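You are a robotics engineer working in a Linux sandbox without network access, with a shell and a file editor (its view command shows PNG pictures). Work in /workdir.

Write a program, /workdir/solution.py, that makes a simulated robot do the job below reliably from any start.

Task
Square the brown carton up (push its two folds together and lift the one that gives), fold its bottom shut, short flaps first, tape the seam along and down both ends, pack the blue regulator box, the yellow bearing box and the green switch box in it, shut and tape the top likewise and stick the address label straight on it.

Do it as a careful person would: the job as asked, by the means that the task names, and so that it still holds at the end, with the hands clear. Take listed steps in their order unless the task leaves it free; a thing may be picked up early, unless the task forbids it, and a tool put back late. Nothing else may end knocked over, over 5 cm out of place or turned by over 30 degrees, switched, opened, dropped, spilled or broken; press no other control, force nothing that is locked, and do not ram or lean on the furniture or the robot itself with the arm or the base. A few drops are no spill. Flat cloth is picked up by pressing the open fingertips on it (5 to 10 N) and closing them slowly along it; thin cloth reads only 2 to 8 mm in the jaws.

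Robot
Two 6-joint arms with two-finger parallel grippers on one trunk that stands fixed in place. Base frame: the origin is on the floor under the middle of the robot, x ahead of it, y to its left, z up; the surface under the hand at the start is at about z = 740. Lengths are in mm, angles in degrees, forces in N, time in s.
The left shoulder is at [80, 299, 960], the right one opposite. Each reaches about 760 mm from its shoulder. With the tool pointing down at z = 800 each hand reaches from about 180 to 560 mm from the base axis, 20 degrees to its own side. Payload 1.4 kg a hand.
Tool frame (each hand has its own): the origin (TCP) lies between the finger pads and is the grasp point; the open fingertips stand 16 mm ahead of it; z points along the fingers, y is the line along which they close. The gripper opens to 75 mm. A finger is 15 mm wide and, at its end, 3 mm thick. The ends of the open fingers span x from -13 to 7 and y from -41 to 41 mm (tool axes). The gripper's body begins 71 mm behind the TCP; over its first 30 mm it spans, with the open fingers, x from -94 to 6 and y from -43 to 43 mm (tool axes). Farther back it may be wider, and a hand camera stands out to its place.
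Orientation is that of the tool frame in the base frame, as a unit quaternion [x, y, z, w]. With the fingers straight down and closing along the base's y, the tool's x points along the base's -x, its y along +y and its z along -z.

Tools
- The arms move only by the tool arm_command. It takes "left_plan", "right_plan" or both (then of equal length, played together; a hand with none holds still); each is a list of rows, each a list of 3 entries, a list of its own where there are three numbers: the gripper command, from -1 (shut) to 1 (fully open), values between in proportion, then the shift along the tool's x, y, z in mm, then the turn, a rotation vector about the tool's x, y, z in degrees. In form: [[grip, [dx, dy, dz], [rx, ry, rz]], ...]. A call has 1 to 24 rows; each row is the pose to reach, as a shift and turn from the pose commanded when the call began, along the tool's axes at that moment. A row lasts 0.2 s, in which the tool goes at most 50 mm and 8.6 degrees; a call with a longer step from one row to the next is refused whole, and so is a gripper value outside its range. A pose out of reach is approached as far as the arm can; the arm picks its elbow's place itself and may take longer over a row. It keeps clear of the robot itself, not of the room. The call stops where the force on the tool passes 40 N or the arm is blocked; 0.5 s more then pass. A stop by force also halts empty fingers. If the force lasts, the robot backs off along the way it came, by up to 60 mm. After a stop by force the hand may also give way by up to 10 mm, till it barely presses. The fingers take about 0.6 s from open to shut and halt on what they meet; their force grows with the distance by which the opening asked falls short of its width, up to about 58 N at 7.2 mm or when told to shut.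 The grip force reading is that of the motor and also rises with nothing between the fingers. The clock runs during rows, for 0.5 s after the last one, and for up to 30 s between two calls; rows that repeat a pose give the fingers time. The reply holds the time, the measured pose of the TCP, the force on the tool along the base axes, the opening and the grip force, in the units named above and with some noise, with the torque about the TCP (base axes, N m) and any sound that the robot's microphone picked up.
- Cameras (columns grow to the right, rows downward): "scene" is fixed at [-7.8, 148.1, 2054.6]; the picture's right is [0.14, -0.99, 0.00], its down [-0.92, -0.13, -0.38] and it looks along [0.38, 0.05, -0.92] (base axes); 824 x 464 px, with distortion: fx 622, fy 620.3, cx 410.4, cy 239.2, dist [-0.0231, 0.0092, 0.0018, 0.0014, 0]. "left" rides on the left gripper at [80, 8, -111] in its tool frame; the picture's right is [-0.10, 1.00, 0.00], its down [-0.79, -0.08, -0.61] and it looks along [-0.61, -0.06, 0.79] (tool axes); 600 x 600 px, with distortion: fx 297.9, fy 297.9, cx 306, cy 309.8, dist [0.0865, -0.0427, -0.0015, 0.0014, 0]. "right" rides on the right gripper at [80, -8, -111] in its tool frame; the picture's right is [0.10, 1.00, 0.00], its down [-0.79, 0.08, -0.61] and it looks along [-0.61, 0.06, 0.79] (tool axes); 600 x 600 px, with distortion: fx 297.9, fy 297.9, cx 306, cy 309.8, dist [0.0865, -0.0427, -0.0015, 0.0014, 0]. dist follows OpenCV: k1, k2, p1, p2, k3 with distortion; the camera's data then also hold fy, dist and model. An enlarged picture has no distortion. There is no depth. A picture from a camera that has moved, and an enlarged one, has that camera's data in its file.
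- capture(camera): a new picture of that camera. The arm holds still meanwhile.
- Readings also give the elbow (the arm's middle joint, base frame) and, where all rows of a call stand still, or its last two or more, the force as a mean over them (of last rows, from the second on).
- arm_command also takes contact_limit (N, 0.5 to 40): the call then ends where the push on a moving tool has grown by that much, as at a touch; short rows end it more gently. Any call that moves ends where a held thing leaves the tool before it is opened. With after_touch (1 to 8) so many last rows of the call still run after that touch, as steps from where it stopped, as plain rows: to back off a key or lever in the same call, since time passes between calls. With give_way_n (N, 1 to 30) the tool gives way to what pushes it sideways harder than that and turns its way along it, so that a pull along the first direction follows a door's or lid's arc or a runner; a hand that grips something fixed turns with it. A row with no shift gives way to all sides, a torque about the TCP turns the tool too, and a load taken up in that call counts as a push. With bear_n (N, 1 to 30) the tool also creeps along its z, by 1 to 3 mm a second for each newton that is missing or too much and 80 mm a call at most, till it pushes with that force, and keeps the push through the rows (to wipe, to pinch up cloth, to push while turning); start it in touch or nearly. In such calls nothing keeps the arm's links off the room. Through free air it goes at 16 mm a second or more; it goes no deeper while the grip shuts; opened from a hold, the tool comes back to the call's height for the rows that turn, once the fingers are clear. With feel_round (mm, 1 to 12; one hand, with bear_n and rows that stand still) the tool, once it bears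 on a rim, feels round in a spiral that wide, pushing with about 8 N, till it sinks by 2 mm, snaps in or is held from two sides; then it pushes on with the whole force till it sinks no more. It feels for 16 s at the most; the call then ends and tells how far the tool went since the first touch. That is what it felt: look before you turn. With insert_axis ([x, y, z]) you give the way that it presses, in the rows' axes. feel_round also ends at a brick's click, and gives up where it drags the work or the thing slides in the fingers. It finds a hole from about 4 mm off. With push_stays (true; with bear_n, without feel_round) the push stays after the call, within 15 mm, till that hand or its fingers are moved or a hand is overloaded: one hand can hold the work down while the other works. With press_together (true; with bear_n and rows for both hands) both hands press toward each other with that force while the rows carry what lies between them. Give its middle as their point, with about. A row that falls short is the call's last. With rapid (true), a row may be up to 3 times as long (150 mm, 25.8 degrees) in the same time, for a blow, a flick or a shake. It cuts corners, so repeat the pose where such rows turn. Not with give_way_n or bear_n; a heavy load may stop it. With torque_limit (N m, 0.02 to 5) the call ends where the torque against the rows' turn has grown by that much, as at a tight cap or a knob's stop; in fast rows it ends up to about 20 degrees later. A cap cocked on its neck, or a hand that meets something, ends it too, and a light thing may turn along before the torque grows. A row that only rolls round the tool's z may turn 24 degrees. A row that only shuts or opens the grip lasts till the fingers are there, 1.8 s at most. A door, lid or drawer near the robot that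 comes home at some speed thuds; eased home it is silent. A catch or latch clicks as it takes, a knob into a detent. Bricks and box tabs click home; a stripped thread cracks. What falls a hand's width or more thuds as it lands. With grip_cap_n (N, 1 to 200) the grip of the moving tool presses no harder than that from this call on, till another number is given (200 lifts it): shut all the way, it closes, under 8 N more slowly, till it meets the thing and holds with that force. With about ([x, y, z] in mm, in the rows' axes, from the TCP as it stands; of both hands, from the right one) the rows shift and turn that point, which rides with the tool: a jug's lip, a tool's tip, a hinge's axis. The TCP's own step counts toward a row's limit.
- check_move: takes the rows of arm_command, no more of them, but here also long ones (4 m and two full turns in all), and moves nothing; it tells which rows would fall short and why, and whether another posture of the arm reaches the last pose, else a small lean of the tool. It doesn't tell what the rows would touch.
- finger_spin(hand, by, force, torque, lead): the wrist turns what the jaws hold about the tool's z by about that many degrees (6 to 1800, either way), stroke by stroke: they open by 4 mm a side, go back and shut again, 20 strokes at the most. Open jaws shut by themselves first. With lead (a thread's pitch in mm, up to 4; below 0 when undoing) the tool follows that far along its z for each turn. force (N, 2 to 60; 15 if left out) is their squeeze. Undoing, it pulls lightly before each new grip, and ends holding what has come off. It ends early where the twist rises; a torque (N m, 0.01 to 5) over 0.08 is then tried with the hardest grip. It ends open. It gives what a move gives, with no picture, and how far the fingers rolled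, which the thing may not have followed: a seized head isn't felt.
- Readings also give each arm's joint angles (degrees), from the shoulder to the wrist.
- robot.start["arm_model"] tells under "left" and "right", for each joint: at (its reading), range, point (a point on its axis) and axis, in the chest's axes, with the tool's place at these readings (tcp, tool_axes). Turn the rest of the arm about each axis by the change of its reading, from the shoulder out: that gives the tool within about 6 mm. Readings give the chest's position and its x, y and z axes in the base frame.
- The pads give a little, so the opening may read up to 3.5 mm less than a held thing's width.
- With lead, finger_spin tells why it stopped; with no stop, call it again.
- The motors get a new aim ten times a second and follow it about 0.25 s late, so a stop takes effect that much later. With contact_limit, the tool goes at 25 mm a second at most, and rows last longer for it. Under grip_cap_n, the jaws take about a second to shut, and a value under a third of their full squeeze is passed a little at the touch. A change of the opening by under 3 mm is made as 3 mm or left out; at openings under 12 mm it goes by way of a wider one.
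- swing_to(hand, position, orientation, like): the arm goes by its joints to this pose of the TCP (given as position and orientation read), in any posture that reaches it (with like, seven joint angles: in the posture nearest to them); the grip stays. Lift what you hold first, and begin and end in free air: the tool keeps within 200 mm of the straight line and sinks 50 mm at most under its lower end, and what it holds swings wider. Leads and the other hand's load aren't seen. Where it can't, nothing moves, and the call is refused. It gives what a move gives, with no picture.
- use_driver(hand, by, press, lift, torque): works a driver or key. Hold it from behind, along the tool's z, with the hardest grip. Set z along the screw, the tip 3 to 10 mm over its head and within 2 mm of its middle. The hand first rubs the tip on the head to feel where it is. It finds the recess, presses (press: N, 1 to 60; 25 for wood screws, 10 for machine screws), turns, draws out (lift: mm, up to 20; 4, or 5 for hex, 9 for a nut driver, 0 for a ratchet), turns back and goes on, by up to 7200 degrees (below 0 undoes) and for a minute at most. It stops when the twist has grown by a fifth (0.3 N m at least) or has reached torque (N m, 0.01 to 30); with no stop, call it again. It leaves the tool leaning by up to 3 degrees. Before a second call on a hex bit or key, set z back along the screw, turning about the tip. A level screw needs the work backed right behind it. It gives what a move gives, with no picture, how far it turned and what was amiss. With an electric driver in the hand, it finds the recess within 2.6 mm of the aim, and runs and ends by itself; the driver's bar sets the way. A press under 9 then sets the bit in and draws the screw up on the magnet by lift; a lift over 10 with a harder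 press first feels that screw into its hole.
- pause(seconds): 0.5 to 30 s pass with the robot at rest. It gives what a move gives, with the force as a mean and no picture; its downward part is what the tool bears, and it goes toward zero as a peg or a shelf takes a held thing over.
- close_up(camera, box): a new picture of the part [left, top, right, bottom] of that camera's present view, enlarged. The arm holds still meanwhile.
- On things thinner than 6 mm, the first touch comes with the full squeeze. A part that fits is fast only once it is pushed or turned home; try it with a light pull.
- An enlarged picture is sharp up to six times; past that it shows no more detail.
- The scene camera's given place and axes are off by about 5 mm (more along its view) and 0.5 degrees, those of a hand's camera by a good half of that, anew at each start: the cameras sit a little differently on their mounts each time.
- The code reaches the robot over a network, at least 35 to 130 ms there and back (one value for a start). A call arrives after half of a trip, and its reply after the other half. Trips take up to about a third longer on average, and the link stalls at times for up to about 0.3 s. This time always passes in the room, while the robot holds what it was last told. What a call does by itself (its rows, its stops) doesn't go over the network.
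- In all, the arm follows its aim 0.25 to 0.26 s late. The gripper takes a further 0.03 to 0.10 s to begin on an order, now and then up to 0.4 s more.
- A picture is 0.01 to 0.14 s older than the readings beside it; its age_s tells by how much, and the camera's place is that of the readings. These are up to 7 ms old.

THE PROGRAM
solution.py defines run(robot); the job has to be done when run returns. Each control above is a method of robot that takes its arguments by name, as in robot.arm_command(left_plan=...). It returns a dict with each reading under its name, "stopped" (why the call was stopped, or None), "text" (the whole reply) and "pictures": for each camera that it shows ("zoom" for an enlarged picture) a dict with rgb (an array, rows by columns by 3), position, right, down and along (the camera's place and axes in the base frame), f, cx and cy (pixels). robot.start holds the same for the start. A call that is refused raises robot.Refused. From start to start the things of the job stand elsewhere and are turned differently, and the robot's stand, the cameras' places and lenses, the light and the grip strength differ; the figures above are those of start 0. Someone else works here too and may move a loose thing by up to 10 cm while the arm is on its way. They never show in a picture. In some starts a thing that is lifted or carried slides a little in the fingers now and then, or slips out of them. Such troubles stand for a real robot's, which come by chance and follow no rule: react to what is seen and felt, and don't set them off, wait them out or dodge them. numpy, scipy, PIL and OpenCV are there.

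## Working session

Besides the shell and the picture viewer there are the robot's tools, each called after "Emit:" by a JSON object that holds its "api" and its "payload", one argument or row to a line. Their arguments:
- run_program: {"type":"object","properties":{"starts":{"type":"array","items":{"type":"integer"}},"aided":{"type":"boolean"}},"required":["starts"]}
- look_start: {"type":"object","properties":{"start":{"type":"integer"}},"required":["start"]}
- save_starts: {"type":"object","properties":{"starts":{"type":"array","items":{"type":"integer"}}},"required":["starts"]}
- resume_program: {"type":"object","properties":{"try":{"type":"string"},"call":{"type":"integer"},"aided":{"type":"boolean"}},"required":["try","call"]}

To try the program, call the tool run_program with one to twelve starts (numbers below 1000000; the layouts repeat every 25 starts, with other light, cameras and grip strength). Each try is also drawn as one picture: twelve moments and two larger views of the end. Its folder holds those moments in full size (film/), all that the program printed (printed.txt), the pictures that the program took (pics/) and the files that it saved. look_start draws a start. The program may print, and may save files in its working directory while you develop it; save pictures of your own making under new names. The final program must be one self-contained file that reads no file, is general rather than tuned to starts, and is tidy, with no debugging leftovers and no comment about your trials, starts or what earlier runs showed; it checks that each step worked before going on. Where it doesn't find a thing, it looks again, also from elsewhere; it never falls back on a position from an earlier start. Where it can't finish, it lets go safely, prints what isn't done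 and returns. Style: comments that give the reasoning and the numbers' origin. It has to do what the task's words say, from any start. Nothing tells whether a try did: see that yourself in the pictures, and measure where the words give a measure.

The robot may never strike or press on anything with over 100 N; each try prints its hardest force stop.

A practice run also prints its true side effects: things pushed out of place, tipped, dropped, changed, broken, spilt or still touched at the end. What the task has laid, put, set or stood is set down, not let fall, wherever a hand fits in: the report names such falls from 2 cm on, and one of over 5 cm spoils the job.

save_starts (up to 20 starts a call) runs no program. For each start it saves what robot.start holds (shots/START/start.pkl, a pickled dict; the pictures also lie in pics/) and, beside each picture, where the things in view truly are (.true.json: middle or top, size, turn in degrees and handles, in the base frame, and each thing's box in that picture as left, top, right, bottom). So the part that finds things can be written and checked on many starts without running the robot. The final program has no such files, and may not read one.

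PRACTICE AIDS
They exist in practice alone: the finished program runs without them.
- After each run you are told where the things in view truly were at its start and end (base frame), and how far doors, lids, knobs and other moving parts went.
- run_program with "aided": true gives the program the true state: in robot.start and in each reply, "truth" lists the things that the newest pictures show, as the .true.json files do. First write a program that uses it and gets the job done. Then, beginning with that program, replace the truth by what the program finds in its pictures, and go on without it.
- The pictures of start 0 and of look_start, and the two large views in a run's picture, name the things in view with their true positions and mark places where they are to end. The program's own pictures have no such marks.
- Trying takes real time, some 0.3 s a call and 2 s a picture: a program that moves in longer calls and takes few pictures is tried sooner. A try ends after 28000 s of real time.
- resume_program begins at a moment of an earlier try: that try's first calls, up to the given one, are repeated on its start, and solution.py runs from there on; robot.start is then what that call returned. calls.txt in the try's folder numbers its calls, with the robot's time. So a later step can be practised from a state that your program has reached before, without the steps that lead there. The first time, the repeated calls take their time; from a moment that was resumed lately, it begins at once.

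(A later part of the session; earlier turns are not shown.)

```bash
cd /workdir; cat dev/steps.py
```

```text
from lab import *
TZ0=740.; FWD=rot(Y,-20)@DOWN
def sind(a): return np.sin(np.radians(a))
def cosd(a): return np.cos(np.radians(a))
def press(side,T,f,d=(-3,0,16)): return loaded(side,T,(at(T,d),-np.asarray(f,float)))
def held(G,H,*loads): return loaded('right',G@H,(at(G,(20,0,0)),-4.7*Z),*loads)
def park_gun(s):
    g=s.T['red tape gun']; G=pose(g['centre'],rot(Z,g['yaw'])); s.v['gun0']=G; H=grasp(0,-58,-3); up=pose((0,0,60))
    s.go(right=up@G@H,gr=0.2); settle(s,'right',G@H,1); s.fingers(gr=-1)
    G2=pose((430,-470,769),rot(Z,-90))
    s.go(right=[held(pose((0,0,30))@G,H),held(pose((0,0,30))@G2,H),held(G2,H),G2@H],v=120); s.fingers(gr=0.2); s.go(right=up@up@G2@H)
    s.v['park']=G2
def flat_pose(s):
    t=s.T['inside']; R=rot(Z,t['yaw']+90); return pose(np.r_[t['top'][:2],TZ0]+R@[45,0,0],R)
def drag(s,F,F2):
    pts={'left':(0,35,11),'right':(0,-170,14)}; Rs={'left':rot(X,-15)@DOWN,'right':rot(X,15)@DOWN}
    def P(F,dz,f): return {k:press(k,tip(at(F,pts[k])+dz*Z,F[:3,:3]@Rs[k]),-f*Z) for k in SIDES}
    s.go(**P(F,70,0),gl=-1,gr=-1); s.go(**P(F,0,5),v=70); s.show('on')
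    s.go(**P(F2,0,5),v=60,w=15); s.show('dragged'); s.go(**P(F2,70,0))
def vpose(F,th,de,g=15):
    """right hand astride the right fold at wall angle th, pointing de below level"""
    r=np.array([-120-170*cosd(th),2+170*sind(th)+(8 if th<10 else 0)*(1-th/10)]); n=np.array([sind(de),cosd(de)]); m=np.array([-sind(th),-cosd(th)]); t=3
    A=[[0,1],m if th>de else -n]; b=[r[1]+t-g*n[1],(t+m@r+g*m@n) if th>de else (t-n@r-g)]
    c=np.linalg.solve(A,b); return F@tip((0,c[0],c[1]),rot(X,90-de)@FWD)
def peek(s,tag,sides=('right',)):
    s.show(tag,sides); s.call('capture',camera='scene'); s.carton()
def square(s,F):
    Rf=F[:3,:3]
    L=lambda a=45,dy=0,dz=0: F@tip((0,127+dy,dz),rot(X,-a)@DOWN)
    Lp=lambda P,a=45: press('left',L(a),Rf@(-.7*P*Y-6*Z))
    R=lambda dy,dz,a=8: F@tip((0,-290+dy,dz+2),rot(X,a)@FWD)
    s.go(left=[L(dz=70),L(dz=18)],right=[R(-22,70),R(-22,18)],gr=-1,gl=-1); s.go(left=L(dz=-16),right=R(-22,-6),v=30)
    s.go(right=[R(-22,-2),R(12,-2)],v=30)
    def lifted(h,P):
        d=unit([0,410,-h]); return dict(right=press('right',R(410*(1-d[1])+2,h),Rf@(P*d),d=(-3,0,10)),left=Lp(P))
    s.go(**lifted(40,5),v=40); s.go(**lifted(80,6),v=40)
    for P in (10,13,16,20):
        s.go(**lifted(80,P),v=30); peek(s,f'P{P}')
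        if s.T['left wall']['now']>10: break
    def arc(th,P):
        c=np.array([0,170*(1-cosd(th)),170*sind(th)]); d=unit([0,410-c[1],-c[2]])
        return press('right',R(c[1]+2,c[2]-np.interp(th,[30,80],[0,14]),np.interp(th,[30,80],[8,-8])),Rf@(P*d),d=(-3,0,10))
    for ths in ([40,55],[70,85],[95,105]):
        s.go(right=[arc(t,5) for t in ths],left=Lp(4,50),v=50); peek(s,f'{ths[-1]}')
    s.go(right=[arc(t,0) for t in (90,75,60,45,35)]+[R(-5,150)],v=80); peek(s,'rest')
    s.mark('opened')
def overfold(s,F,th0):
    Rf=F[:3,:3]
    def force(th): return np.interp(th,[0,30,60,90,130],[4,4,5,3,0])*Y-np.interp(th,[0,30,60,90,120,150],[0,1,3,6,4,3])*Z
    def V(th,f=1): return press('right',vpose(F,th,np.interp(th,[90,150],[64,77]),30),f*Rf@force(th))
    s.go(right=pose((0,-20,35))@V(th0,0),gr=0.6); s.go(right=[pose((0,-15,0))@V(th0,0),V(th0,0),V(th0+5,1)],v=50)
    s.go(right=[V(t) for t in np.linspace(th0+10,95,5)],v=50); peek(s,'V95')
    L=lambda a=45,dy=0,dz=0: F@tip((0,127+dy,dz),rot(X,-a)@DOWN)
    s.go(left=[L(50,25,10),L(30,130,130)])
    return V
def sq_hand(side,beta,psi):
    sg=1 if side=='right' else -1
    return rot(Y,psi)@frame([0,sg*sind(beta),-cosd(beta)],[0,sg*cosd(beta),sind(beta)])
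def squeeze(K,psi,gap,f,beta=55,dz=0):
    out={}
    for k,sg in (('left',-1),('right',1)):
        T=pose((0,0,dz))@K@tip((0,-sg*(123.5+gap),0),sq_hand(k,beta,psi),(7,0,16))
        out[k]=press(k,T,K[:3,1]*sg*f,(7,0,16))
    return out
def both(L): return {k:[d[k] for d in L] for k in SIDES}
def pinch(K,a,r=60,side='left'):
    d=K[:3,:3]@rot(Y,a)@-X
    return pose(at(K,(-51,0,86.5))+r*d,frame(-d,(1 if side=='left' else -1)*K[:3,1]))
def body(s,tag="",full=False):
    c={t['name'].replace('brown carton ',''):t for t in s.r.get('truth',[])}
    s.p('     body',tag,*[f"{k[:7]}{c[k]['centre']}{c[k].get('tilt','')}/{c[k].get('yaw','')}" for k in (("brown carton","back wall","left wall","right wall") if full else ("brown carton",)) if k in c],' '.join(f"{''.join(w[0] for w in k.split())}={t['now']:.0f}" for k,t in sorted(c.items(),key=lambda kt:kt[0].split()[::-1]) if 'now' in t))
def rolled(E,yaw,t,h=136):
    R=rot(Z,yaw)@rot(Y,t); return pose(np.asarray(E,float)-R@[h,0,-88],R)
def short_pose(S,side,a,r=62,beta=None,flat=-1):
    sg=1 if side=='right' else -1
    if beta is None: beta=np.interp(a,[0,90,135],[50,35,25])
    p=np.array([0,-sg*(121.5-r*sind(a)+3*cosd(a)),-4+r*cosd(a)+3*sind(a)])
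    return S@tip(p,frame([0,sg*sind(beta),-cosd(beta)],flat*np.array([0,sg*cosd(beta),sind(beta)])),(-13*flat*-1*np.interp(a,[30,70],[1,0])+7*np.interp(a,[30,70],[0,1]),0,16))
def short_pose(S,side,a,r=62):
    sg=1 if side=='right' else -1
    beta=np.interp(a,[0,90,135],[50,35,25]); pit=np.interp(a,[0,90],[-25,-5]) if side=='right' else 0
    p=np.array([0,-sg*(121.5-r*sind(a)+2*cosd(a)),-4+r*cosd(a)+2*sind(a)])
    return S@tip(p,rot(Y,pit)@frame([0,sg*sind(beta),-cosd(beta)],-np.array([0,sg*cosd(beta),sind(beta)])),(np.interp(a,[10,60],[-13,7]),0,16))
def eye(s,tag='',sides=SIDES):
    s.show(tag,sides); s.call('capture',camera='scene'); body(s)
def stand(s,K,c,yaw,off=35):
    y0=np.degrees(np.arctan2(K[1,0],K[0,0])); E0=at(K,(136,0,-88)); E1=np.r_[c,740]-88*rot(Z,yaw)@X; O=pose((off,0,0))
    R=pinch(K,25)[:3,:3]; T0=pose(at(K,(-136,0,86.5))+R@[0,0,15]+[0,0,8],R)@O
    s.go(left=[pose((330,200,1030),rot(Y,-30)@DOWN),pose((-35,0,15))@T0],gl=1); s.go(left=T0,v=60)
    s.go(left=pinch(rolled(E0,y0,5),20)@O,gl=-1,v=50,hold=3); s.show('shut',('left',))
    s.go(left=[pinch(rolled(E0+(E1-E0)*u+dz*Z,y0+(yaw-y0)*u*u,t),a)@O for u,dz,t,a in ((.1,0,20,18),(.35,5,35,15),(.6,12,45,10),(1,12,50,8))],v=80)
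    s.go(left=[pinch(rolled(E1-dz*Z,yaw,t),a)@O for dz,t,a in ((5,50,8),(5,62,-2))],v=40); eye(s,'62',('left',))
    def caged(t,g):
        Kt=rolled(E1,yaw,t); R=pinch(rolled(E1,yaw,60),0)[:3,:3]
        return pose(at(Kt,(-136,0,86.5))+R@[off,0,25]+g*rot(Z,yaw)@rot(Y,60)@-Z,R)
    s.go(left=caged(63,0),gl=0,hold=2); s.go(left=[caged(t,15) for t in (70,80,90)],v=50); eye(s,'90',('left',))
    s.go(left=caged(90,0),gl=1,hold=2); s.go(left=[s.cmd['left']@pose((0,0,-55)),pose((340,260,1030),rot(Y,-30)@DOWN)])
def standing(s):
    """frame of the top plane from the truth"""
    s.call('capture',camera='scene'); t=s.T['inside']; body(s)
    return pose(np.r_[t['top'][:2],t['top'][2]+6],rot(Z,t['yaw']+90))
def edge_pose(side,c,n,a,f=0,up=0,yaw=0,L=85):
    """c: crease centre, n: inward; closed finger's outer face on the flap's edge"""
    beta=min(80,160-a); e=lambda r: c+r*(sind(a)*n+cosd(a)*Z); u=-sind(beta+15)*n+cosd(beta+15)*Z
    w=np.interp(a,[45,85],[0,1]); p=(1-w)*(e(L)-22*u)+w*e(70)+(3+up)*Z
    z=sind(beta)*n-cosd(beta)*Z; x=np.cross(n,Z); x=x if x[0]<0 else -x
    return press(side,tip(p,rot(Z,yaw)@frame(z,x)),-f*Z)
def walls(s):
    s.call('capture',camera='scene'); body(s); T=s.T; out={}
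    for k in SIDES:
        t=T[k+' bottom flap']; n=np.cross(t['axis'],Z); n[2]=0; out[k]=(np.array(t['pivot']),unit(n))
    for k in ('front','back'):
        t=T[k+' bottom flap']; n=np.cross(t['axis'],Z); n[2]=0; out[k]=(np.array(t['pivot']),unit(n))
    return out
def flat_hand(n,beta,yaw=0):
    return rot(Z,yaw)@frame(sind(beta)*n-cosd(beta)*Z,-cosd(beta)*n-sind(beta)*Z)
def short_path(side,c,n,a,f=0,up=0,face=False,yaw=0,L=85):
    e=lambda r: c+r*(sind(a)*n+cosd(a)*Z)+(up+1.5)*Z
    if face:
        R=flat_hand(n,np.interp(a,[90,140],[55,32]),yaw); p=e(62); F=f*(cosd(a)*n-sind(a)*Z)*.5-f*.5*Z
    else:
        R=flat_hand(n,np.interp(a,[0,40,90],[78,78,65]),yaw); p=e(L)+np.interp(a,[0,90],[20,14])*R[:,2]; F=-f*Z
    return press(side,tip(p,R,(7,0,16)),F)
def fold_short(s,W,peak=140):
    sp=lambda a,f=0,up=0,face=False:{k:short_path(k,*W[k],a,f,up,face,yaw=(20 if k=='left' else -20)*(0 if face else np.interp(a,[30,90],[1,.3]))) for k in SIDES}
    s.jgo(**sp(0,0,40),gl=-1,gr=-1); s.go(**both([sp(0,0,-5),sp(0,4,0)]),v=30)
    s.go(**both([sp(a,4) for a in range(10,91,10)]),v=50); eye(s,'90')
    s.go(**both([sp(88,1,0,True)]+[sp(a,6,0,True) for a in np.linspace(90,peak,6)]),v=40); eye(s,'peak')
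    s.call('pause',seconds=7); eye(s,'held')
    s.go(**both([sp(a,0,5,True) for a in np.linspace(peak,70,5)]+[sp(0,0,40)]),v=100); eye(s,'rest')
def near_path(side,c,n,a,f=0,up=0,yaw=0): return short_path(side,c,n,a,f,up,False,yaw,83)
def far_path(side,c,n,a,f=0,up=0,yaw=0):
    R=flat_hand(-n,np.interp(a,[0,60],[55,45]),yaw); p=c+83*(sind(a)*n+cosd(a)*Z)+(up+1.5)*Z+np.interp(a,[0,90],[22,10])*R[:,2]
    return press(side,tip(p,R,(7,0,16)),-f*Z)
def ramp_pose(side,c,n,a,f=0,up=0,beta=None,pit=0,r=64,fh=0):
    """closed finger, sloping back toward the flap; tip on the flap's outer face"""
    if beta is None: beta=np.interp(a,[0,90,140],[0,32,25])
    R=flat_hand(n,beta); m=np.cross(n,Z); m=m if m[1]*0+m[0]>0 else -m
    R=rot(np.cross(Z,m),-pit)@R
    d=sind(a)*n+cosd(a)*Z; out=-cosd(a)*n+sind(a)*Z
    lean=max(0,40-beta-a); p=c+r*d+(1.5+(85-r)*np.tan(np.radians(lean)))*out+up*Z
    return press(side,tip(p,R,(np.interp(a+beta,[80,100],[-13,7]),0,16)),-f*Z+fh*n)
def fold_short(s,W,peak=140,a0=0):
    def sp(a,f=0,up=0): return {k:ramp_pose(k,*W[k],a,f,up,pit=np.interp(a,[0,90,140],[28,15,10]),fh=f*np.interp(a,[0,45,90,135],[0,.3,0,-.3])) for k in SIDES}
    s.jgo(**sp(a0,0,45),gl=-1,gr=-1); s.go(**both([sp(a0,0,0),sp(a0,3,0)]),v=30); eye(s,'on')
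    for aa in ((15,30,45),(60,75,90),(105,120,130,peak)):
        if aa[-1]>a0: s.go(**both([sp(a,np.interp(a,[0,45,90,135],[3,6,8,9])) for a in aa if a>a0]),v=40); eye(s,f'{aa[-1]}')
    for i in range(3): s.call('pause',seconds=3); eye(s,'held')
    s.snap('held',centre=s.v['S'][:3,3],size=450)
    s.go(**both([sp(a,0,3) for a in np.linspace(peak,70,5)]+[sp(45,0,40)]),v=100); eye(s,'rest'); s.call('pause',seconds=5); eye(s,'rest')
def face_pose(side,c,n,a,f=0,up=0,r=72,pit=None,beta=None,rad=0):
    if beta is None: beta=np.interp(a,[0,90,140],[45,38,30])
    if pit is None: pit=np.interp(a,[0,90,140],[25,15,10]) if side=='right' else 0
    R=flat_hand(n,beta); m=np.cross(n,Z); m=m if m[0]>0 else -m
    R=rot(np.cross(Z,m),-pit)@R
    d=sind(a)*n+cosd(a)*Z; out=-cosd(a)*n+sind(a)*Z
    return press(side,tip(c+r*d+1.5*out+up*Z,R,(np.interp(a+beta,[70,110],[-13,7]),0,16)),-f*out-rad*d)
def polar(s,k,c,n):
    p=at(s.read(k),(-3,0,16))-c; return np.array([np.hypot(p@n,p[2]),np.degrees(np.arctan2(p@n,p[2])),p@np.cross(n,Z)])
def fold_short(s,W,peak=150):
    def sp(a,f=0,up=0): return {k:face_pose(k,*W[k],a,f,up,rad=f*np.interp(a,[30,70],[.25,0])) for k in SIDES}
    s.jgo(**sp(-20),gl=-1,gr=-1)
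    for aa in ((-5,15,30,45),(60,75,90),(105,120),(135,),(peak,)):
        s.go(**both([sp(a,max(0,np.interp(a,[0,45,90,135],[1,5,8,10]))) for a in aa]),v=40); eye(s,f'{aa[-1]}'); s.p('      ',*[polar(s,k,*W[k]) for k in SIDES])
        if abs(s.T['left wall']['now']-90)>20: return
    s.snap('held',centre=s.v['S'][:3,3],size=450)
    for T in (3,10,30):
        s.call('pause',seconds=T); eye(s,f'held {T}')
        s.go(**both([sp(a,0,3) for a in np.linspace(peak,60,5)]),v=100); eye(s,'rest'); s.call('pause',seconds=3); eye(s,'rest')
        if T<30: s.go(**both([sp(a,np.interp(a,[70,135],[0,10])) for a in np.linspace(70,peak,5)]),v=60)
    s.go(**sp(45,0,40))
def sweep(side,c,n,a,f=1,up=0,yaw=0,L=85,k=.40,N=4):
    d=sind(a)*n+cosd(a)*Z; out=-cosd(a)*n+sind(a)*Z
    R=flat_hand(n,np.interp(a,[0,45,90,112,135],[78,72,60,50,36]),yaw); e=c+L*d+up*Z+1.5*out*min(1,a/45)
    return press(side,tip(e+np.interp(a,[0,90],[20,14])*R[:,2],R,(7,0,16)),f*(-k*np.radians(a)/.085*out-N*max(0,cosd(a))*d),(7,0,0))
def fold_short(s,W,peak=150):
    def sp(a,f=1,up=0): return {k:sweep(k,*W[k],a,f,up,(20 if k=='left' else -20)*np.interp(a,[30,90],[1,.3])) for k in SIDES}
    s.jgo(**sp(0,0,40),gl=-1,gr=-1); s.go(**both([sp(0,0,-5),sp(0)]),v=30)
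    for aa in ((10,20,30,45),(60,75,90),(105,120),(135,),(peak,)):
        s.go(**both([sp(a) for a in aa]),v=50); eye(s,f'{aa[-1]}'); s.p('      ',*[polar(s,k,*W[k]) for k in SIDES])
        if abs(s.T['left wall']['now']-90)>20: return
    s.snap('held',centre=s.v['S'][:3,3],size=450)
    for T in (3,10,30):
        s.call('pause',seconds=T); eye(s,f'held {T}')
        s.go(**both([sp(a,0,3) for a in np.linspace(peak,60,5)]),v=100); eye(s,'rest'); s.call('pause',seconds=3); eye(s,'rest')
        if T<30: s.go(**both([sp(a,np.interp(a,[70,135],[0,1])) for a in np.linspace(70,peak,5)]),v=60)
    s.go(**sp(45,0,40))
def hook(side,c,n,a,f=1,up=0,yaw=0,L=85,k=.55,N=4):
    d=sind(a)*n+cosd(a)*Z; out=-cosd(a)*n+sind(a)*Z
    R=flat_hand(-n,np.interp(a,[0,60],[55,45]),yaw); e=c+L*d+up*Z+1.5*out*min(1,a/45)
    return press(side,tip(e+np.interp(a,[0,90],[22,10])*R[:,2],R,(7,0,16)),f*(-k*np.radians(a)/.085*out-N*max(0,cosd(a))*d),(7,0,0))
def crease(a,k): return k*np.radians(min(a,11+.36*(a-11)))/.085
def edge_force(n,a,k):
    """vertical up to 90 deg, then square to the flap"""
    a=max(a,1)
    return -crease(a,k)/sind(a)*Z if a<=90 else crease(a,k)*(cosd(a)*n-sind(a)*Z)
def sweep(side,c,n,a,f=1,up=0,yaw=0,k=.72,back=False):
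    e=c+85*(sind(a)*n+cosd(a)*Z)+up*Z+1.5*(-cosd(a)*n+sind(a)*Z)*min(1,a/45)
    R=flat_hand(-n,np.interp(a,[0,40,90],[68,62,52]),yaw) if back else flat_hand(n,np.interp(a,[0,45,90,112,135,150],[78,72,60,50,34,22]),yaw)
    s0=np.interp(a,[0,90],[20,14])
    return press(side,tip(e+s0*R[:,2],R,(7,0,16)),f*edge_force(n,a,k),(7,0,16-s0))
def top(s,end='bottom'):
    """frame on the outer face of the shut flaps: y along the seam to the left"""
    s.call('capture',camera='scene'); body(s); T=s.T; a,b=[np.array(T[f'{k} {end} flap']['pivot']) for k in ('front','back')]
    y=np.array(T[f'front {end} flap']['axis'],float); y[2]=0; y=unit(y)*np.sign(y[1]); return pose((a+b)/2+1.5*Z,frame(Z,y=y))
def take_gun(s,H=None):
    g=s.T['red tape gun']; G=pose(g['centre'],rot(Z,g['yaw'])); H=grasp(1,-34,-5) if H is None else H
    s.jgo(right=pose((0,0,70))@G@H,gr=0.2); settle(s,'right',G@H,1); s.fingers(gr=-1); s.show('grip',['right'])
    s.go(right=held(pose((0,0,120))@G,H),v=100); s.v['H']=H
def gun_at(s,S,u,h,lam,f=(0,0),x=0,b=-3.5):
    """roller's axis at u along the seam, h above the top; f: force on the roller along the seam and up"""
    t=S[:3,1]; p=at(S,(x,u,h)); G=pose(p,rot(t,b))@gunpose(np.zeros(3),t,lam)
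    return held(G,s.v['H'],(p,f[0]*t+f[1]*Z))
def roller(s,S):
    G=s.read('right')@inv(s.v['H']); L=inv(S)@G; return np.r_[at(L,ROLLER),np.degrees(np.arctan2(-L[1,0],-L[2,0])),np.degrees(np.arcsin(L[2,2])),np.degrees(np.arcsin(L[1,2]))]
def holder(S,u,h,f=0,lean=15,fx=0,fy=0):
    R=S[:3,:3]@rot(X,-lean)@frame(-Z,-Y)
    return press('left',tip(at(S,(0,u,h)),R,(0,0,16)),S[:3,:3]@[fx,fy,-f],(0,0,16))
< truncated lines 219-303 >
...s,S,f=5,beta=40):
    B=pose(np.r_[S[:2,3],740],S[:3,:3])
    def c(x,z,gap=0,f=f,w=0,psi=-35,dz=0): return clamp(B@pose((x,0,z)),gap,f,psi=psi,beta=beta,dz=dz,fz=w)
    s.jgo(**c(-62,105,30,0,dz=120),gl=-1,gr=-1); s.go(**c(-62,105,20,0))
    for k in SIDES: settle(s,k,c(-62,105,8,0)[k],1)
    s.go(**both([c(-62,105,0,0),c(-62,105)]),v=50); tiltinfo(s,'clamped')
    for x,z,w in ((-62,150,.5),(-62,185,.8),(-62,200,.9)):
        s.go(**c(x,z,w=w),v=60); tiltinfo(s,f'z{z}')
    s.snap('hang',centre=at(B,(0,0,100)),size=420)
    for x,z,w in ((-62,170,0),(-20,165,-.5),(20,150,-.5),(50,120,-.5),(62,83,0)):
        s.go(**c(x,z,w=w),v=60); tiltinfo(s,f'x{x}')
    s.snap('down',centre=at(B,(0,0,100)),size=420)
    s.go(**c(62,83,25,0),v=80); s.go(**c(62,83,40,0,dz=130))
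def sync(s,k,T=None):
    T=s.cmd[k] if T is None else T; t=s.r['t']
    r=s.call('swing_to',hand=k,position=T[:3,3].tolist(),orientation=Rot.from_matrix(T[:3,:3]).as_quat().tolist(),like=s.r[k+'_joint angles']); s.cmd[k]=T
    s.p('   sync',k,round(s.r['t']-t,1),r['stopped'],r['text'][:100].replace('\n',' / ')); s.show('synced',[k])
def flip(s,S,f=4.5,beta=40):
    B=pose(np.r_[S[:2,3],740],S[:3,:3])
    def c(x,z,gap=0,f=f,w=0,psi=-30,dz=0): return clamp(B@pose((x,0,z)),gap,f,psi=psi,beta=beta,dz=dz,fz=w)
    s.jgo(**c(-52,125,30,0,dz=100),gl=-1,gr=-1); s.go(**c(-52,125,15,0))
    s.go(**both([c(-52,125,0,0),c(-52,125)]),v=50); tiltinfo(s,'clamped')
    for x,z,w in ((-52,170,.5),(-40,188,.5),(10,185,.5),(40,165,.5),(35,140,0)):
        s.go(**c(x,z,w=w),v=60); tiltinfo(s,f'{x},{z}')
    s.go(**c(35,140,15,0),v=80); s.go(**c(1,97,15,0)); tiltinfo(s,'lying')
    s.go(**both([c(1,97,0,0),c(1,97)]),v=50); tiltinfo(s,'clamped')
    for x,z,w in ((1,122,.5),(10,137,.5),(45,132,.5),(55,115,.5),(40,97,0),(9,97,0)):
        s.go(**c(x,z,w=w),v=60); tiltinfo(s,f'{x},{z}')
    s.go(**c(9,97,25,0),v=80); s.go(**c(9,97,40,0,dz=130))
def flip(s,S,f=4.5,beta=40):
    B=pose(np.r_[S[:2,3],740],S[:3,:3])
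    def c(x,z,psi,gap=0,f=f,w=0,dz=0): return clamp(B@pose((x,0,z)),gap,f,psi=psi,beta=beta,dz=dz,fz=w)
    s.jgo(**c(-52,125,-45,30,0,dz=100),gl=-1,gr=-1); s.go(**c(-52,125,-48,15,0))
    s.go(**both([c(-52,125,-48,0,0),c(-52,125,-48)]),v=50); tiltinfo(s,'clamped')
    for x,z,psi,w in ((-55,180,-25,.8),(-55,205,-12,1.2),(-20,180,-12,.8),(5,160,-12,.5),(5,138,-12,0)):
        s.go(**c(x,z,psi,w=w),v=60); tiltinfo(s,f'{x},{z}')
    s.go(**c(5,138,-12,15,0),v=80); s.go(**c(-29,90,-45,15,0)); tiltinfo(s,'lying')
    s.go(**both([c(-29,90,-45,0,0),c(-29,90,-45)]),v=50); tiltinfo(s,'clamped')
    for x,z,psi,w in ((-29,125,-22,.8),(-29,150,-8,1.2),(0,132,-8,.8),(30,113,-8,.5),(40,95,-8,0),(2,95,-8,0)):
        s.go(**c(x,z,psi,w=w),v=60); tiltinfo(s,f'{x},{z}')
    s.go(**c(2,95,-8,25,0),v=80); s.go(**c(2,95,-20,40,0,dz=130))
def tiltinfo(s,tag):
    s.call('capture',camera='scene'); c={t['name'].replace('brown carton ',''):t for t in s.r.get('truth',[])}
    try:
        a,b=np.array(c['brown carton']['centre']),np.array(c['back wall']['centre']); m=(a+b)/2; d=unit(a-b); d=d if d[2]<-.1 or (abs(d[2])<=.1 and (d[0]>0)==(m[2]>820)) else -d
        t=np.degrees(np.arctan2(-d[2],d[0])); y=s.v['B'][:3,1]; u=np.cross(d,y)
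        P=[at(s.read(k),(-3,0,16))-m for k in SIDES]
        s.p(s.n,tag,'angle',round(t),'centre',m,'P',*[np.array([p@d,p@u+137]) for p in P],'tipz',[round(at(s.read(k),(-3,0,16))[2]-740) for k in SIDES],' '.join(f"{''.join(w[0] for w in k.split())}={t['now']:.0f}" for k,t in sorted(c.items()) if 'now' in t and 'top' in k and abs(t['now'])>2))
    except KeyError: s.p(s.n,tag,'hidden')
def flip(s,S,f=10,beta=40):
    B=pose(np.r_[S[:2,3],740],S[:3,:3]); s.v['B']=B
    def c(x,z,psi,gap=0,f=f,w=0,dz=0): return clamp(B@pose((x,0,z)),gap,f,psi=psi,beta=beta,dz=dz,fz=w)
    s.jgo(**c(-45,135,-45,30,0,dz=100),gl=-1,gr=-1); s.go(**c(-45,135,-48,15,0))
    s.go(**both([c(-45,135,-48,0,0),c(-45,135,-48,0,3),c(-45,135,-48)]),v=50); tiltinfo(s,'clamped')
    for x,z,psi,w in ((-45,180,-25,.8),(-45,208,-12,1.2),(-45,208,-12,1.2),(-20,180,-12,.8),(5,160,-12,.5),(5,133,-12,0)):
        s.go(**c(x,z,psi,w=w),v=60); tiltinfo(s,f'{x},{z}')
    s.go(**c(5,133,-12,15,0),v=80); s.go(**c(-34,90,-45,15,0)); tiltinfo(s,'lying')
    s.go(**both([c(-34,90,-45,0,0),c(-34,90,-45,0,3),c(-34,90,-45)]),v=50); tiltinfo(s,'clamped')
    for x,z,psi,w in ((-34,125,-22,.8),(-34,145,0,1.2),(-34,145,0,1.2),(0,128,0,.8),(30,110,0,.5),(40,92,0,0),(2,92,-8,0)):
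        s.go(**c(x,z,psi,w=w),v=60); tiltinfo(s,f'{x},{z}')
    s.go(**c(2,92,-8,25,0),v=80); s.go(**c(2,95,-20,40,0,dz=130))
def flip(s,S,f=10,beta=40,test=0):
    B=pose(np.r_[S[:2,3],740],S[:3,:3]); s.v['B']=B
    def c(x,z,psi,gap=0,f=f,w=0,dz=0): return clamp(B@pose((x,0,z)),gap,f,psi=psi,beta=beta,dz=dz,fz=w)
    s.jgo(**c(-45,135,-45,30,0,dz=100),gl=-1,gr=-1); s.go(**c(-45,135,-48,15,0))
    s.go(**both([c(-45,135,-48,0,0),c(-45,135,-48,0,3),c(-45,135,-48)]),v=50); tiltinfo(s,'clamped')
    for x,z,psi,w in ((-45,180,-25,.8),(-45,208,-12,1.2),(-20,180,-12,.8),(5,160,-12,.5),(5,135,-12,0)):
        s.go(**c(x,z,psi,w=w),v=60); tiltinfo(s,f'{x},{z}')
    s.go(**c(5,133,-12,15,0),v=80)
    for i in range(test):
        p0,p1=((-45,-22),(-30,-30))[i%2]
        s.go(**c(-34,90,p0,15,0)); s.go(**both([c(-34,90,p0,0,0),c(-34,90,p0,0,3),c(-34,90,p0)]),v=50); tiltinfo(s,f'clamped {p0}')
        s.go(**c(-34,122,p1,w=.8),v=60); tiltinfo(s,'up'); s.go(**c(-34,88,p0),v=60); tiltinfo(s,'down'); s.go(**c(-34,90,p0,15,0))
    s.go(**c(-34,90,-45,15,0)); s.go(**both([c(-34,90,-45,0,0),c(-34,90,-45,0,3),c(-34,90,-45)]),v=50); tiltinfo(s,'clamped')
    for x,z,psi,w in ((-34,125,-22,.8),(-34,150,0,1.2),(0,132,0,.8),(30,110,0,.5),(40,92,0,0),(2,92,-8,0)):
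        s.go(**c(x,z,psi,w=w),v=60); tiltinfo(s,f'{x},{z}')
    s.go(**c(2,92,-8,25,0),v=80); s.go(**c(2,95,-20,40,0,dz=130))
BOX={'blue regulator box':(75,55,40),'yellow bearing box':(52,52,30),'green switch box':(70,40,34)}
def box_grasps(B,size):
    out=[]
    for turn in (0,180)+((90,270) if size[0]==size[1] else ()):
        for tilt in range(-50,51,5):
            H=pose((0,0,max(size[2]/2-14,22-size[2]/2)),rot(Z,turn)@DOWN@rot(Y,tilt))
            m=min(margin('left',pose((0,0,dz))@B@H) for dz in (0,60))
            if m>4: out.append((abs(tilt)-m*.01,H,turn,tilt))
    return sorted(out,key=lambda o:o[0])
def box_of(s,name):
    s.call('capture',camera='scene'); t=s.T[name]; s.p('   ',name,t['centre'],t['yaw'],t['tilt']); return pose(t['centre'],rot(Z,t['yaw']))
def pick_box(s,name):
    B=box_of(s,name); _,H,turn,tilt=box_grasps(B,BOX[name])[0]; s.p('grasp',turn,tilt)
    s.jgo(left=pose((0,0,90))@B@H if margin('left',pose((0,0,90))@B@H)>0 else pose((0,0,60))@B@H,gl=1); s.go(left=B@H,v=100); s.fingers(gl=-1,n=6,grip_cap_n=20); s.show('grip',['left'])
    s.go(left=pose((0,0,60))@B@H); return H,tilt
def pack(s,name,K,w,z):
    H,tilt=pick_box(s,name); size=BOX[name]
    if tilt:
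        T=pose((400,330,740+size[2]/2+H[2,3]+1),DOWN@rot(Y,tilt)); s.jgo(left=pose((0,0,60))@T); s.go(left=T,v=80); s.fingers(gl=1); s.go(left=pose((0,0,70))@T)
        H,tilt=pick_box(s,name)
    T=K@pose((w,0,z+size[2]/2+H[2,3]),frame(-Z,Y)); up=pose(np.r_[T[:2,3],975],T[:3,:3])
    s.jgo(left=pose((380,280,980),rot(Z,-45)@DOWN)); s.jgo(left=up); s.snap('over','left'); box_of(s,name); s.show('over',['left'])
    s.go(left=pose((0,0,15))@T,v=120); s.go(left=T,v=40); s.show('down',['left']); box_of(s,name)
    s.fingers(gl=jaw(size[1]+12)); s.go(left=up,v=120); box_of(s,name)
    s.jgo(left=pose((380,280,980),rot(Z,-45)@DOWN),gl=1)
def box_grasps(B,size):
    out=[]
    for turn in (0,180)+((90,270) if size[0]==size[1] else ()):
        for tilt in range(-55,56,5):
          for crook in (0,5,-5,10,-10,15,-15):
           for skew in (0,8,-8):
            H=pose((0,0,max(size[2]/2-14,20-size[2]/2)+abs(crook)*.4),rot(Z,turn+skew)@rot(X,crook)@DOWN@rot(Y,tilt))
            m=min(margin('left',pose((0,0,dz))@B@H) for dz in (0,50))
            if m>3: out.append((abs(tilt)/10+abs(crook)/4+abs(skew)/5-m*.001,H,turn,(tilt,crook,skew)))
    return sorted(out,key=lambda o:o[0])
def nearer(s,name,B):
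    size=BOX[name]; out=unit(np.r_[B[:2,3]-[60,300],0]); top=B[:3,3]+size[2]/2*Z
    R=frame(sind(45)*out-cosd(45)*Z,-out); T=tip(top+4*out,R,(7,0,16)); mv=pose(-110*out)
    s.jgo(left=pose((0,0,50))@T,gl=jaw(25)); s.go(left=[T,press('left',T,-4*Z,(7,0,16))],v=50); s.show('on',['left'])
    s.go(left=press('left',mv@T,-4*Z-1.2*out,(7,0,16)),v=60); s.show('dragged',['left']); s.go(left=pose((0,0,60))@mv@T)
def pick_box(s,name):
    B=box_of(s,name); G=box_grasps(B,BOX[name])
    if not G: nearer(s,name,B); B=box_of(s,name); G=box_grasps(B,BOX[name])
    _,H,turn,tilt=G[0]; s.p('grasp',turn,tilt)
    s.jgo(left=pose((0,0,50))@B@H,gl=1); s.go(left=B@H,v=100); s.fingers(gl=-1,n=6,grip_cap_n=20); s.show('grip',['left'])
    s.go(left=pose((0,0,50))@B@H); box_of(s,name); return H,tilt[0]
def nearer(s,name,B):
    size=BOX[name]; out=unit(np.r_[B[:2,3]-[60,300],0]); n=B[:3,1]*np.sign(B[:3,1]@out)
    edge=B[:3,3]+size[2]/2*Z+out*size[1]/2/(n@out)
    R=frame(sind(50)*out-cosd(50)*Z,-out); T=tip(edge+8*out,R,(7,0,2)); mv=pose(-115*out)
    s.jgo(left=pose(-15*out+45*Z)@T,gl=jaw(25)); s.go(left=[pose(10*Z)@T,T,press('left',T,-2*Z,(7,0,2))],v=50); s.show('on',['left'])
    s.go(left=press('left',mv@T,-2*Z-2*out,(7,0,2)),v=60); s.show('dragged',['left']); s.go(left=[pose(8*out+10*Z)@mv@T,pose((0,0,60))@mv@T])
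def topwalls(s,end='top'):
    s.call('capture',camera='scene'); body(s); t=s.T['inside']; z=t['top'][2]+(94 if end=='top' else 6)
    S=pose(np.r_[t['top'][:2],z],rot(Z,(t['yaw']+180)%180-90)); x,y=S[:3,0],S[:3,1]; c=S[:3,3]
    return S,dict(left=(c+121.5*y-5*Z,-y),right=(c-121.5*y-5*Z,y),near=(c-86.5*x-1.5*Z,x),far=(c+86.5*x-1.5*Z,-x))
def fold_short(s,W,peak=140,w=0):
    def sp(a,f=1,up=0): return {k:sweep(k,W[k][0]+w*X,W[k][1],a,f,up,(20 if k=='left' else -20)*np.interp(a,[30,90],[1,.3])) for k in SIDES}
    s.jgo(**sp(0,0,40),gl=-1,gr=-1); s.go(**both([sp(0,0,-5),sp(0)]),v=30)
    for aa in ((10,20,30,45),(60,75,90),(105,120),(135,peak)):
        s.go(**both([sp(a) for a in aa]),v=50); eye(s,f'{aa[-1]}'); s.p('      ',*[polar(s,k,*W[k]) for k in SIDES])
    s.go(**both([sp(a,0,3) for a in np.linspace(peak,80,4)]+[sp(60,0,60)]),v=100); eye(s,'rest')
def fold_long(s,end='top',yaw=-30):
    k='left'
    for name,back in (('near',False),('far',True)):
        S,W=topwalls(s,end)
        N=lambda a,f=1,up=0: sweep(k,*W[name],a,f,up,-20 if back else yaw,1.15,back)
        s.jgo(left=N(0,0,45),gl=-1); s.go(left=[N(0,0,15)]); s.go(left=[N(0,0,-5),N(0)],v=40); eye(s,'on',(k,))
        for aa in ((5,10,15,20,30,40),(50,60,70,80,90)):
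            s.go(left=[N(a) for a in aa],v=50); eye(s,f'{aa[-1]}',(k,))
        s.snap(name,centre=S[:3,3],size=450)
        s.go(left=[N(a,0,10) for a in (80,60,40)]+[N(30,0,50)])
def leaned(T,side='left'):
    out=unit(np.r_[T[:2,3]-base(side)[:2],0])
    for a in range(0,40,3):
        U=pose(T[:3,3],rot(np.cross(out,Z),a)@T[:3,:3])
        if margin(side,U)>4: return U
def pack(s,name,w,z,crook):
    H,tilt=pick_box(s,name); size=BOX[name]
    if tilt:
        T=pose((400,360,740+size[2]/2+H[2,3]+1),DOWN@rot(Y,tilt)); s.jgo(left=pose((0,0,60))@T); s.go(left=T,v=80); s.fingers(gl=1); s.go(left=pose((0,0,70))@T)
        H,tilt=pick_box(s,name)
    s.jgo(left=pose((380,340,980),rot(Z,-45)@DOWN)); S,W=topwalls(s); K=pose(np.r_[S[:2,3],0],S[:3,:3])
    T=K@pose((w,0,z+size[2]/2+H[2,3]+crook*.3),rot(Y,crook)@frame(-Z,Y)); up=leaned(pose(np.r_[T[:2,3],972],T[:3,:3]))
    s.jgo(left=up); box_of(s,name); s.show('over',['left'])
    s.go(left=[leaned(pose(np.r_[T[:2,3],880],T[:3,:3])),pose((0,0,15))@T],v=120); s.go(left=T,v=40); s.show('down',['left'])
    s.fingers(gl=jaw(s.r['left_opening']+7)); s.go(left=[T@pose((0,0,-35)),leaned(pose(np.r_[T[:2,3],880],T[:3,:3])),up],v=120); s.snap('in','left'); box_of(s,name); body(s)
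    s.jgo(left=pose((380,340,980),rot(Z,-45)@DOWN),gl=1)
def fold_long(s,end='top',who=(('near','right',15),('far','left',-30))):
    for name,k,yaw in who:
        S,W=topwalls(s,end); back=name=='far'
        N=lambda a,f=1,up=0: sweep(k,*W[name],a,f,up,yaw,1.15,back)
        s.jgo(**{k:N(0,0,45),'g'+k[0]:-1}); s.go(**{k:[N(0,0,15)]}); s.go(**{k:[N(0,0,-5),N(0)]},v=40); eye(s,'on',(k,))
        for aa in ((5,10,15,20,30,40),(50,60,70,80,90)):
            s.go(**{k:[N(a) for a in aa]},v=50); eye(s,f'{aa[-1]}',(k,))
        s.snap(name,centre=S[:3,3],size=450)
        s.go(**{k:[N(a,0,10) for a in (80,60,40)]+[N(30,0,50)]}); s.jgo(**{k:HOME[k]})
HOME={'left':pose((330,320,1010),FWD),'right':pose((330,-320,1010),FWD)}
def edge_force(n,a,k,cap=7.5):
    a=max(a,1); t=crease(max(a,6),k); r=min(t/np.tan(np.radians(a)),np.sqrt(max(cap**2-t*t,0))) if a<90 else 0
    return t*(cosd(a)*n-sind(a)*Z)-r*(sind(a)*n+cosd(a)*Z)
def top(s,end='top'):
    s.call('capture',camera='scene'); body(s); t={t['name']:t for t in s.r['truth']}['brown carton']
    R=rot(Z,(t['yaw']+180)%180-90); c=np.array(t['centre'])
    for sg in (1,-1):
        p=c+sg*86.5*R[:,0]
        if any(np.linalg.norm((np.array(w['centre'])-p)[:2])<126 and np.linalg.norm((np.array(w['centre'])-c)[:2])>60 for w in s.r['truth'] if 'wall' in w['name']): break
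    return pose(np.r_[p[:2],c[2]+52],R)
def topwalls(s,end='top'):
    S=top(s); x,y=S[:3,0],S[:3,1]; c=S[:3,3]
    return S,dict(left=(c+121.5*y-5*Z,-y),right=(c-121.5*y-5*Z,y),near=(c-86.5*x-1.5*Z,x),far=(c+86.5*x-1.5*Z,-x))
def hold_shut(s,S):
    s.jgo(left=holder(S,80,90),gl=1); s.go(left=holder(S,80,65,x=4)); s.go(left=holder(S,80,45,x=4),v=60); eye(s,'on',['left']); s.p(ltip(s,S))
    for h,f,o in ((30,4,72),(20,10,66),(8,18,60),(0,24,56)): s.go(left=holder(S,80,h,f,x=3),gl=jaw(o),v=60)
    eye(s,'shut',['left']); s.p(ltip(s,S))
def stroke(s,S,end='top',F=6):
    step=lambda *a: gstep(s,S,*a)
    step('near',[(-160,-65,-12)],80)
    step('touch',[(-135,-65,-12),(-135,-65,-12,(-F,0))],30)
    step('up',[(-135,-25,-12,(-F,-1.5)),(-135,-5,-12,(-F*.7,-1.5)),(-135,14,-12,(-F*.5,-1.5))],40)
    for i in range(4):
        if roller(s,S)[2]>4: break
        step('more',[(-135,20+6*i,-12,(-F*.5,-1.5))],40)
    step('over',[(-112,14,-8,(-1,0)),(-105,11,-5,(0,6)),(-30,11,5,(0,6))],40)
    s.check(roller(s,S)[1]>-60)
    s.go(left=[holder(S,80,0,0),holder(S,100,50,0)],v=60)
    s.jgo(left=pose((330,420,1000),rot(Z,20)@FWD)); S=top(s,end)
    step('end',[(105,11,5,(0,6))],60)
    step('edge',[(140,11,5,(0,3))],40)
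    for f in (2,5,8): step('cut',[(142,-12,5,(0,f))],40)
    step('off',[(145,40,5),(0,70,0)],80,True)
def label_hand(L,s_,pitch,dz=0,side=1):
    """L: label frame, x to its far end"""
    R=rot(Y,pitch)@frame(X,side*Y); return L@pose((s_,0,dz),R)
def lab_info(s,tag):
    s.show(tag,['right']); s.call('capture',camera='scene'); s.p('     ',[{k:v for k,v in t.items() if k not in('name','box')} for t in s.r['truth'] if t['name']=='address label'])
```

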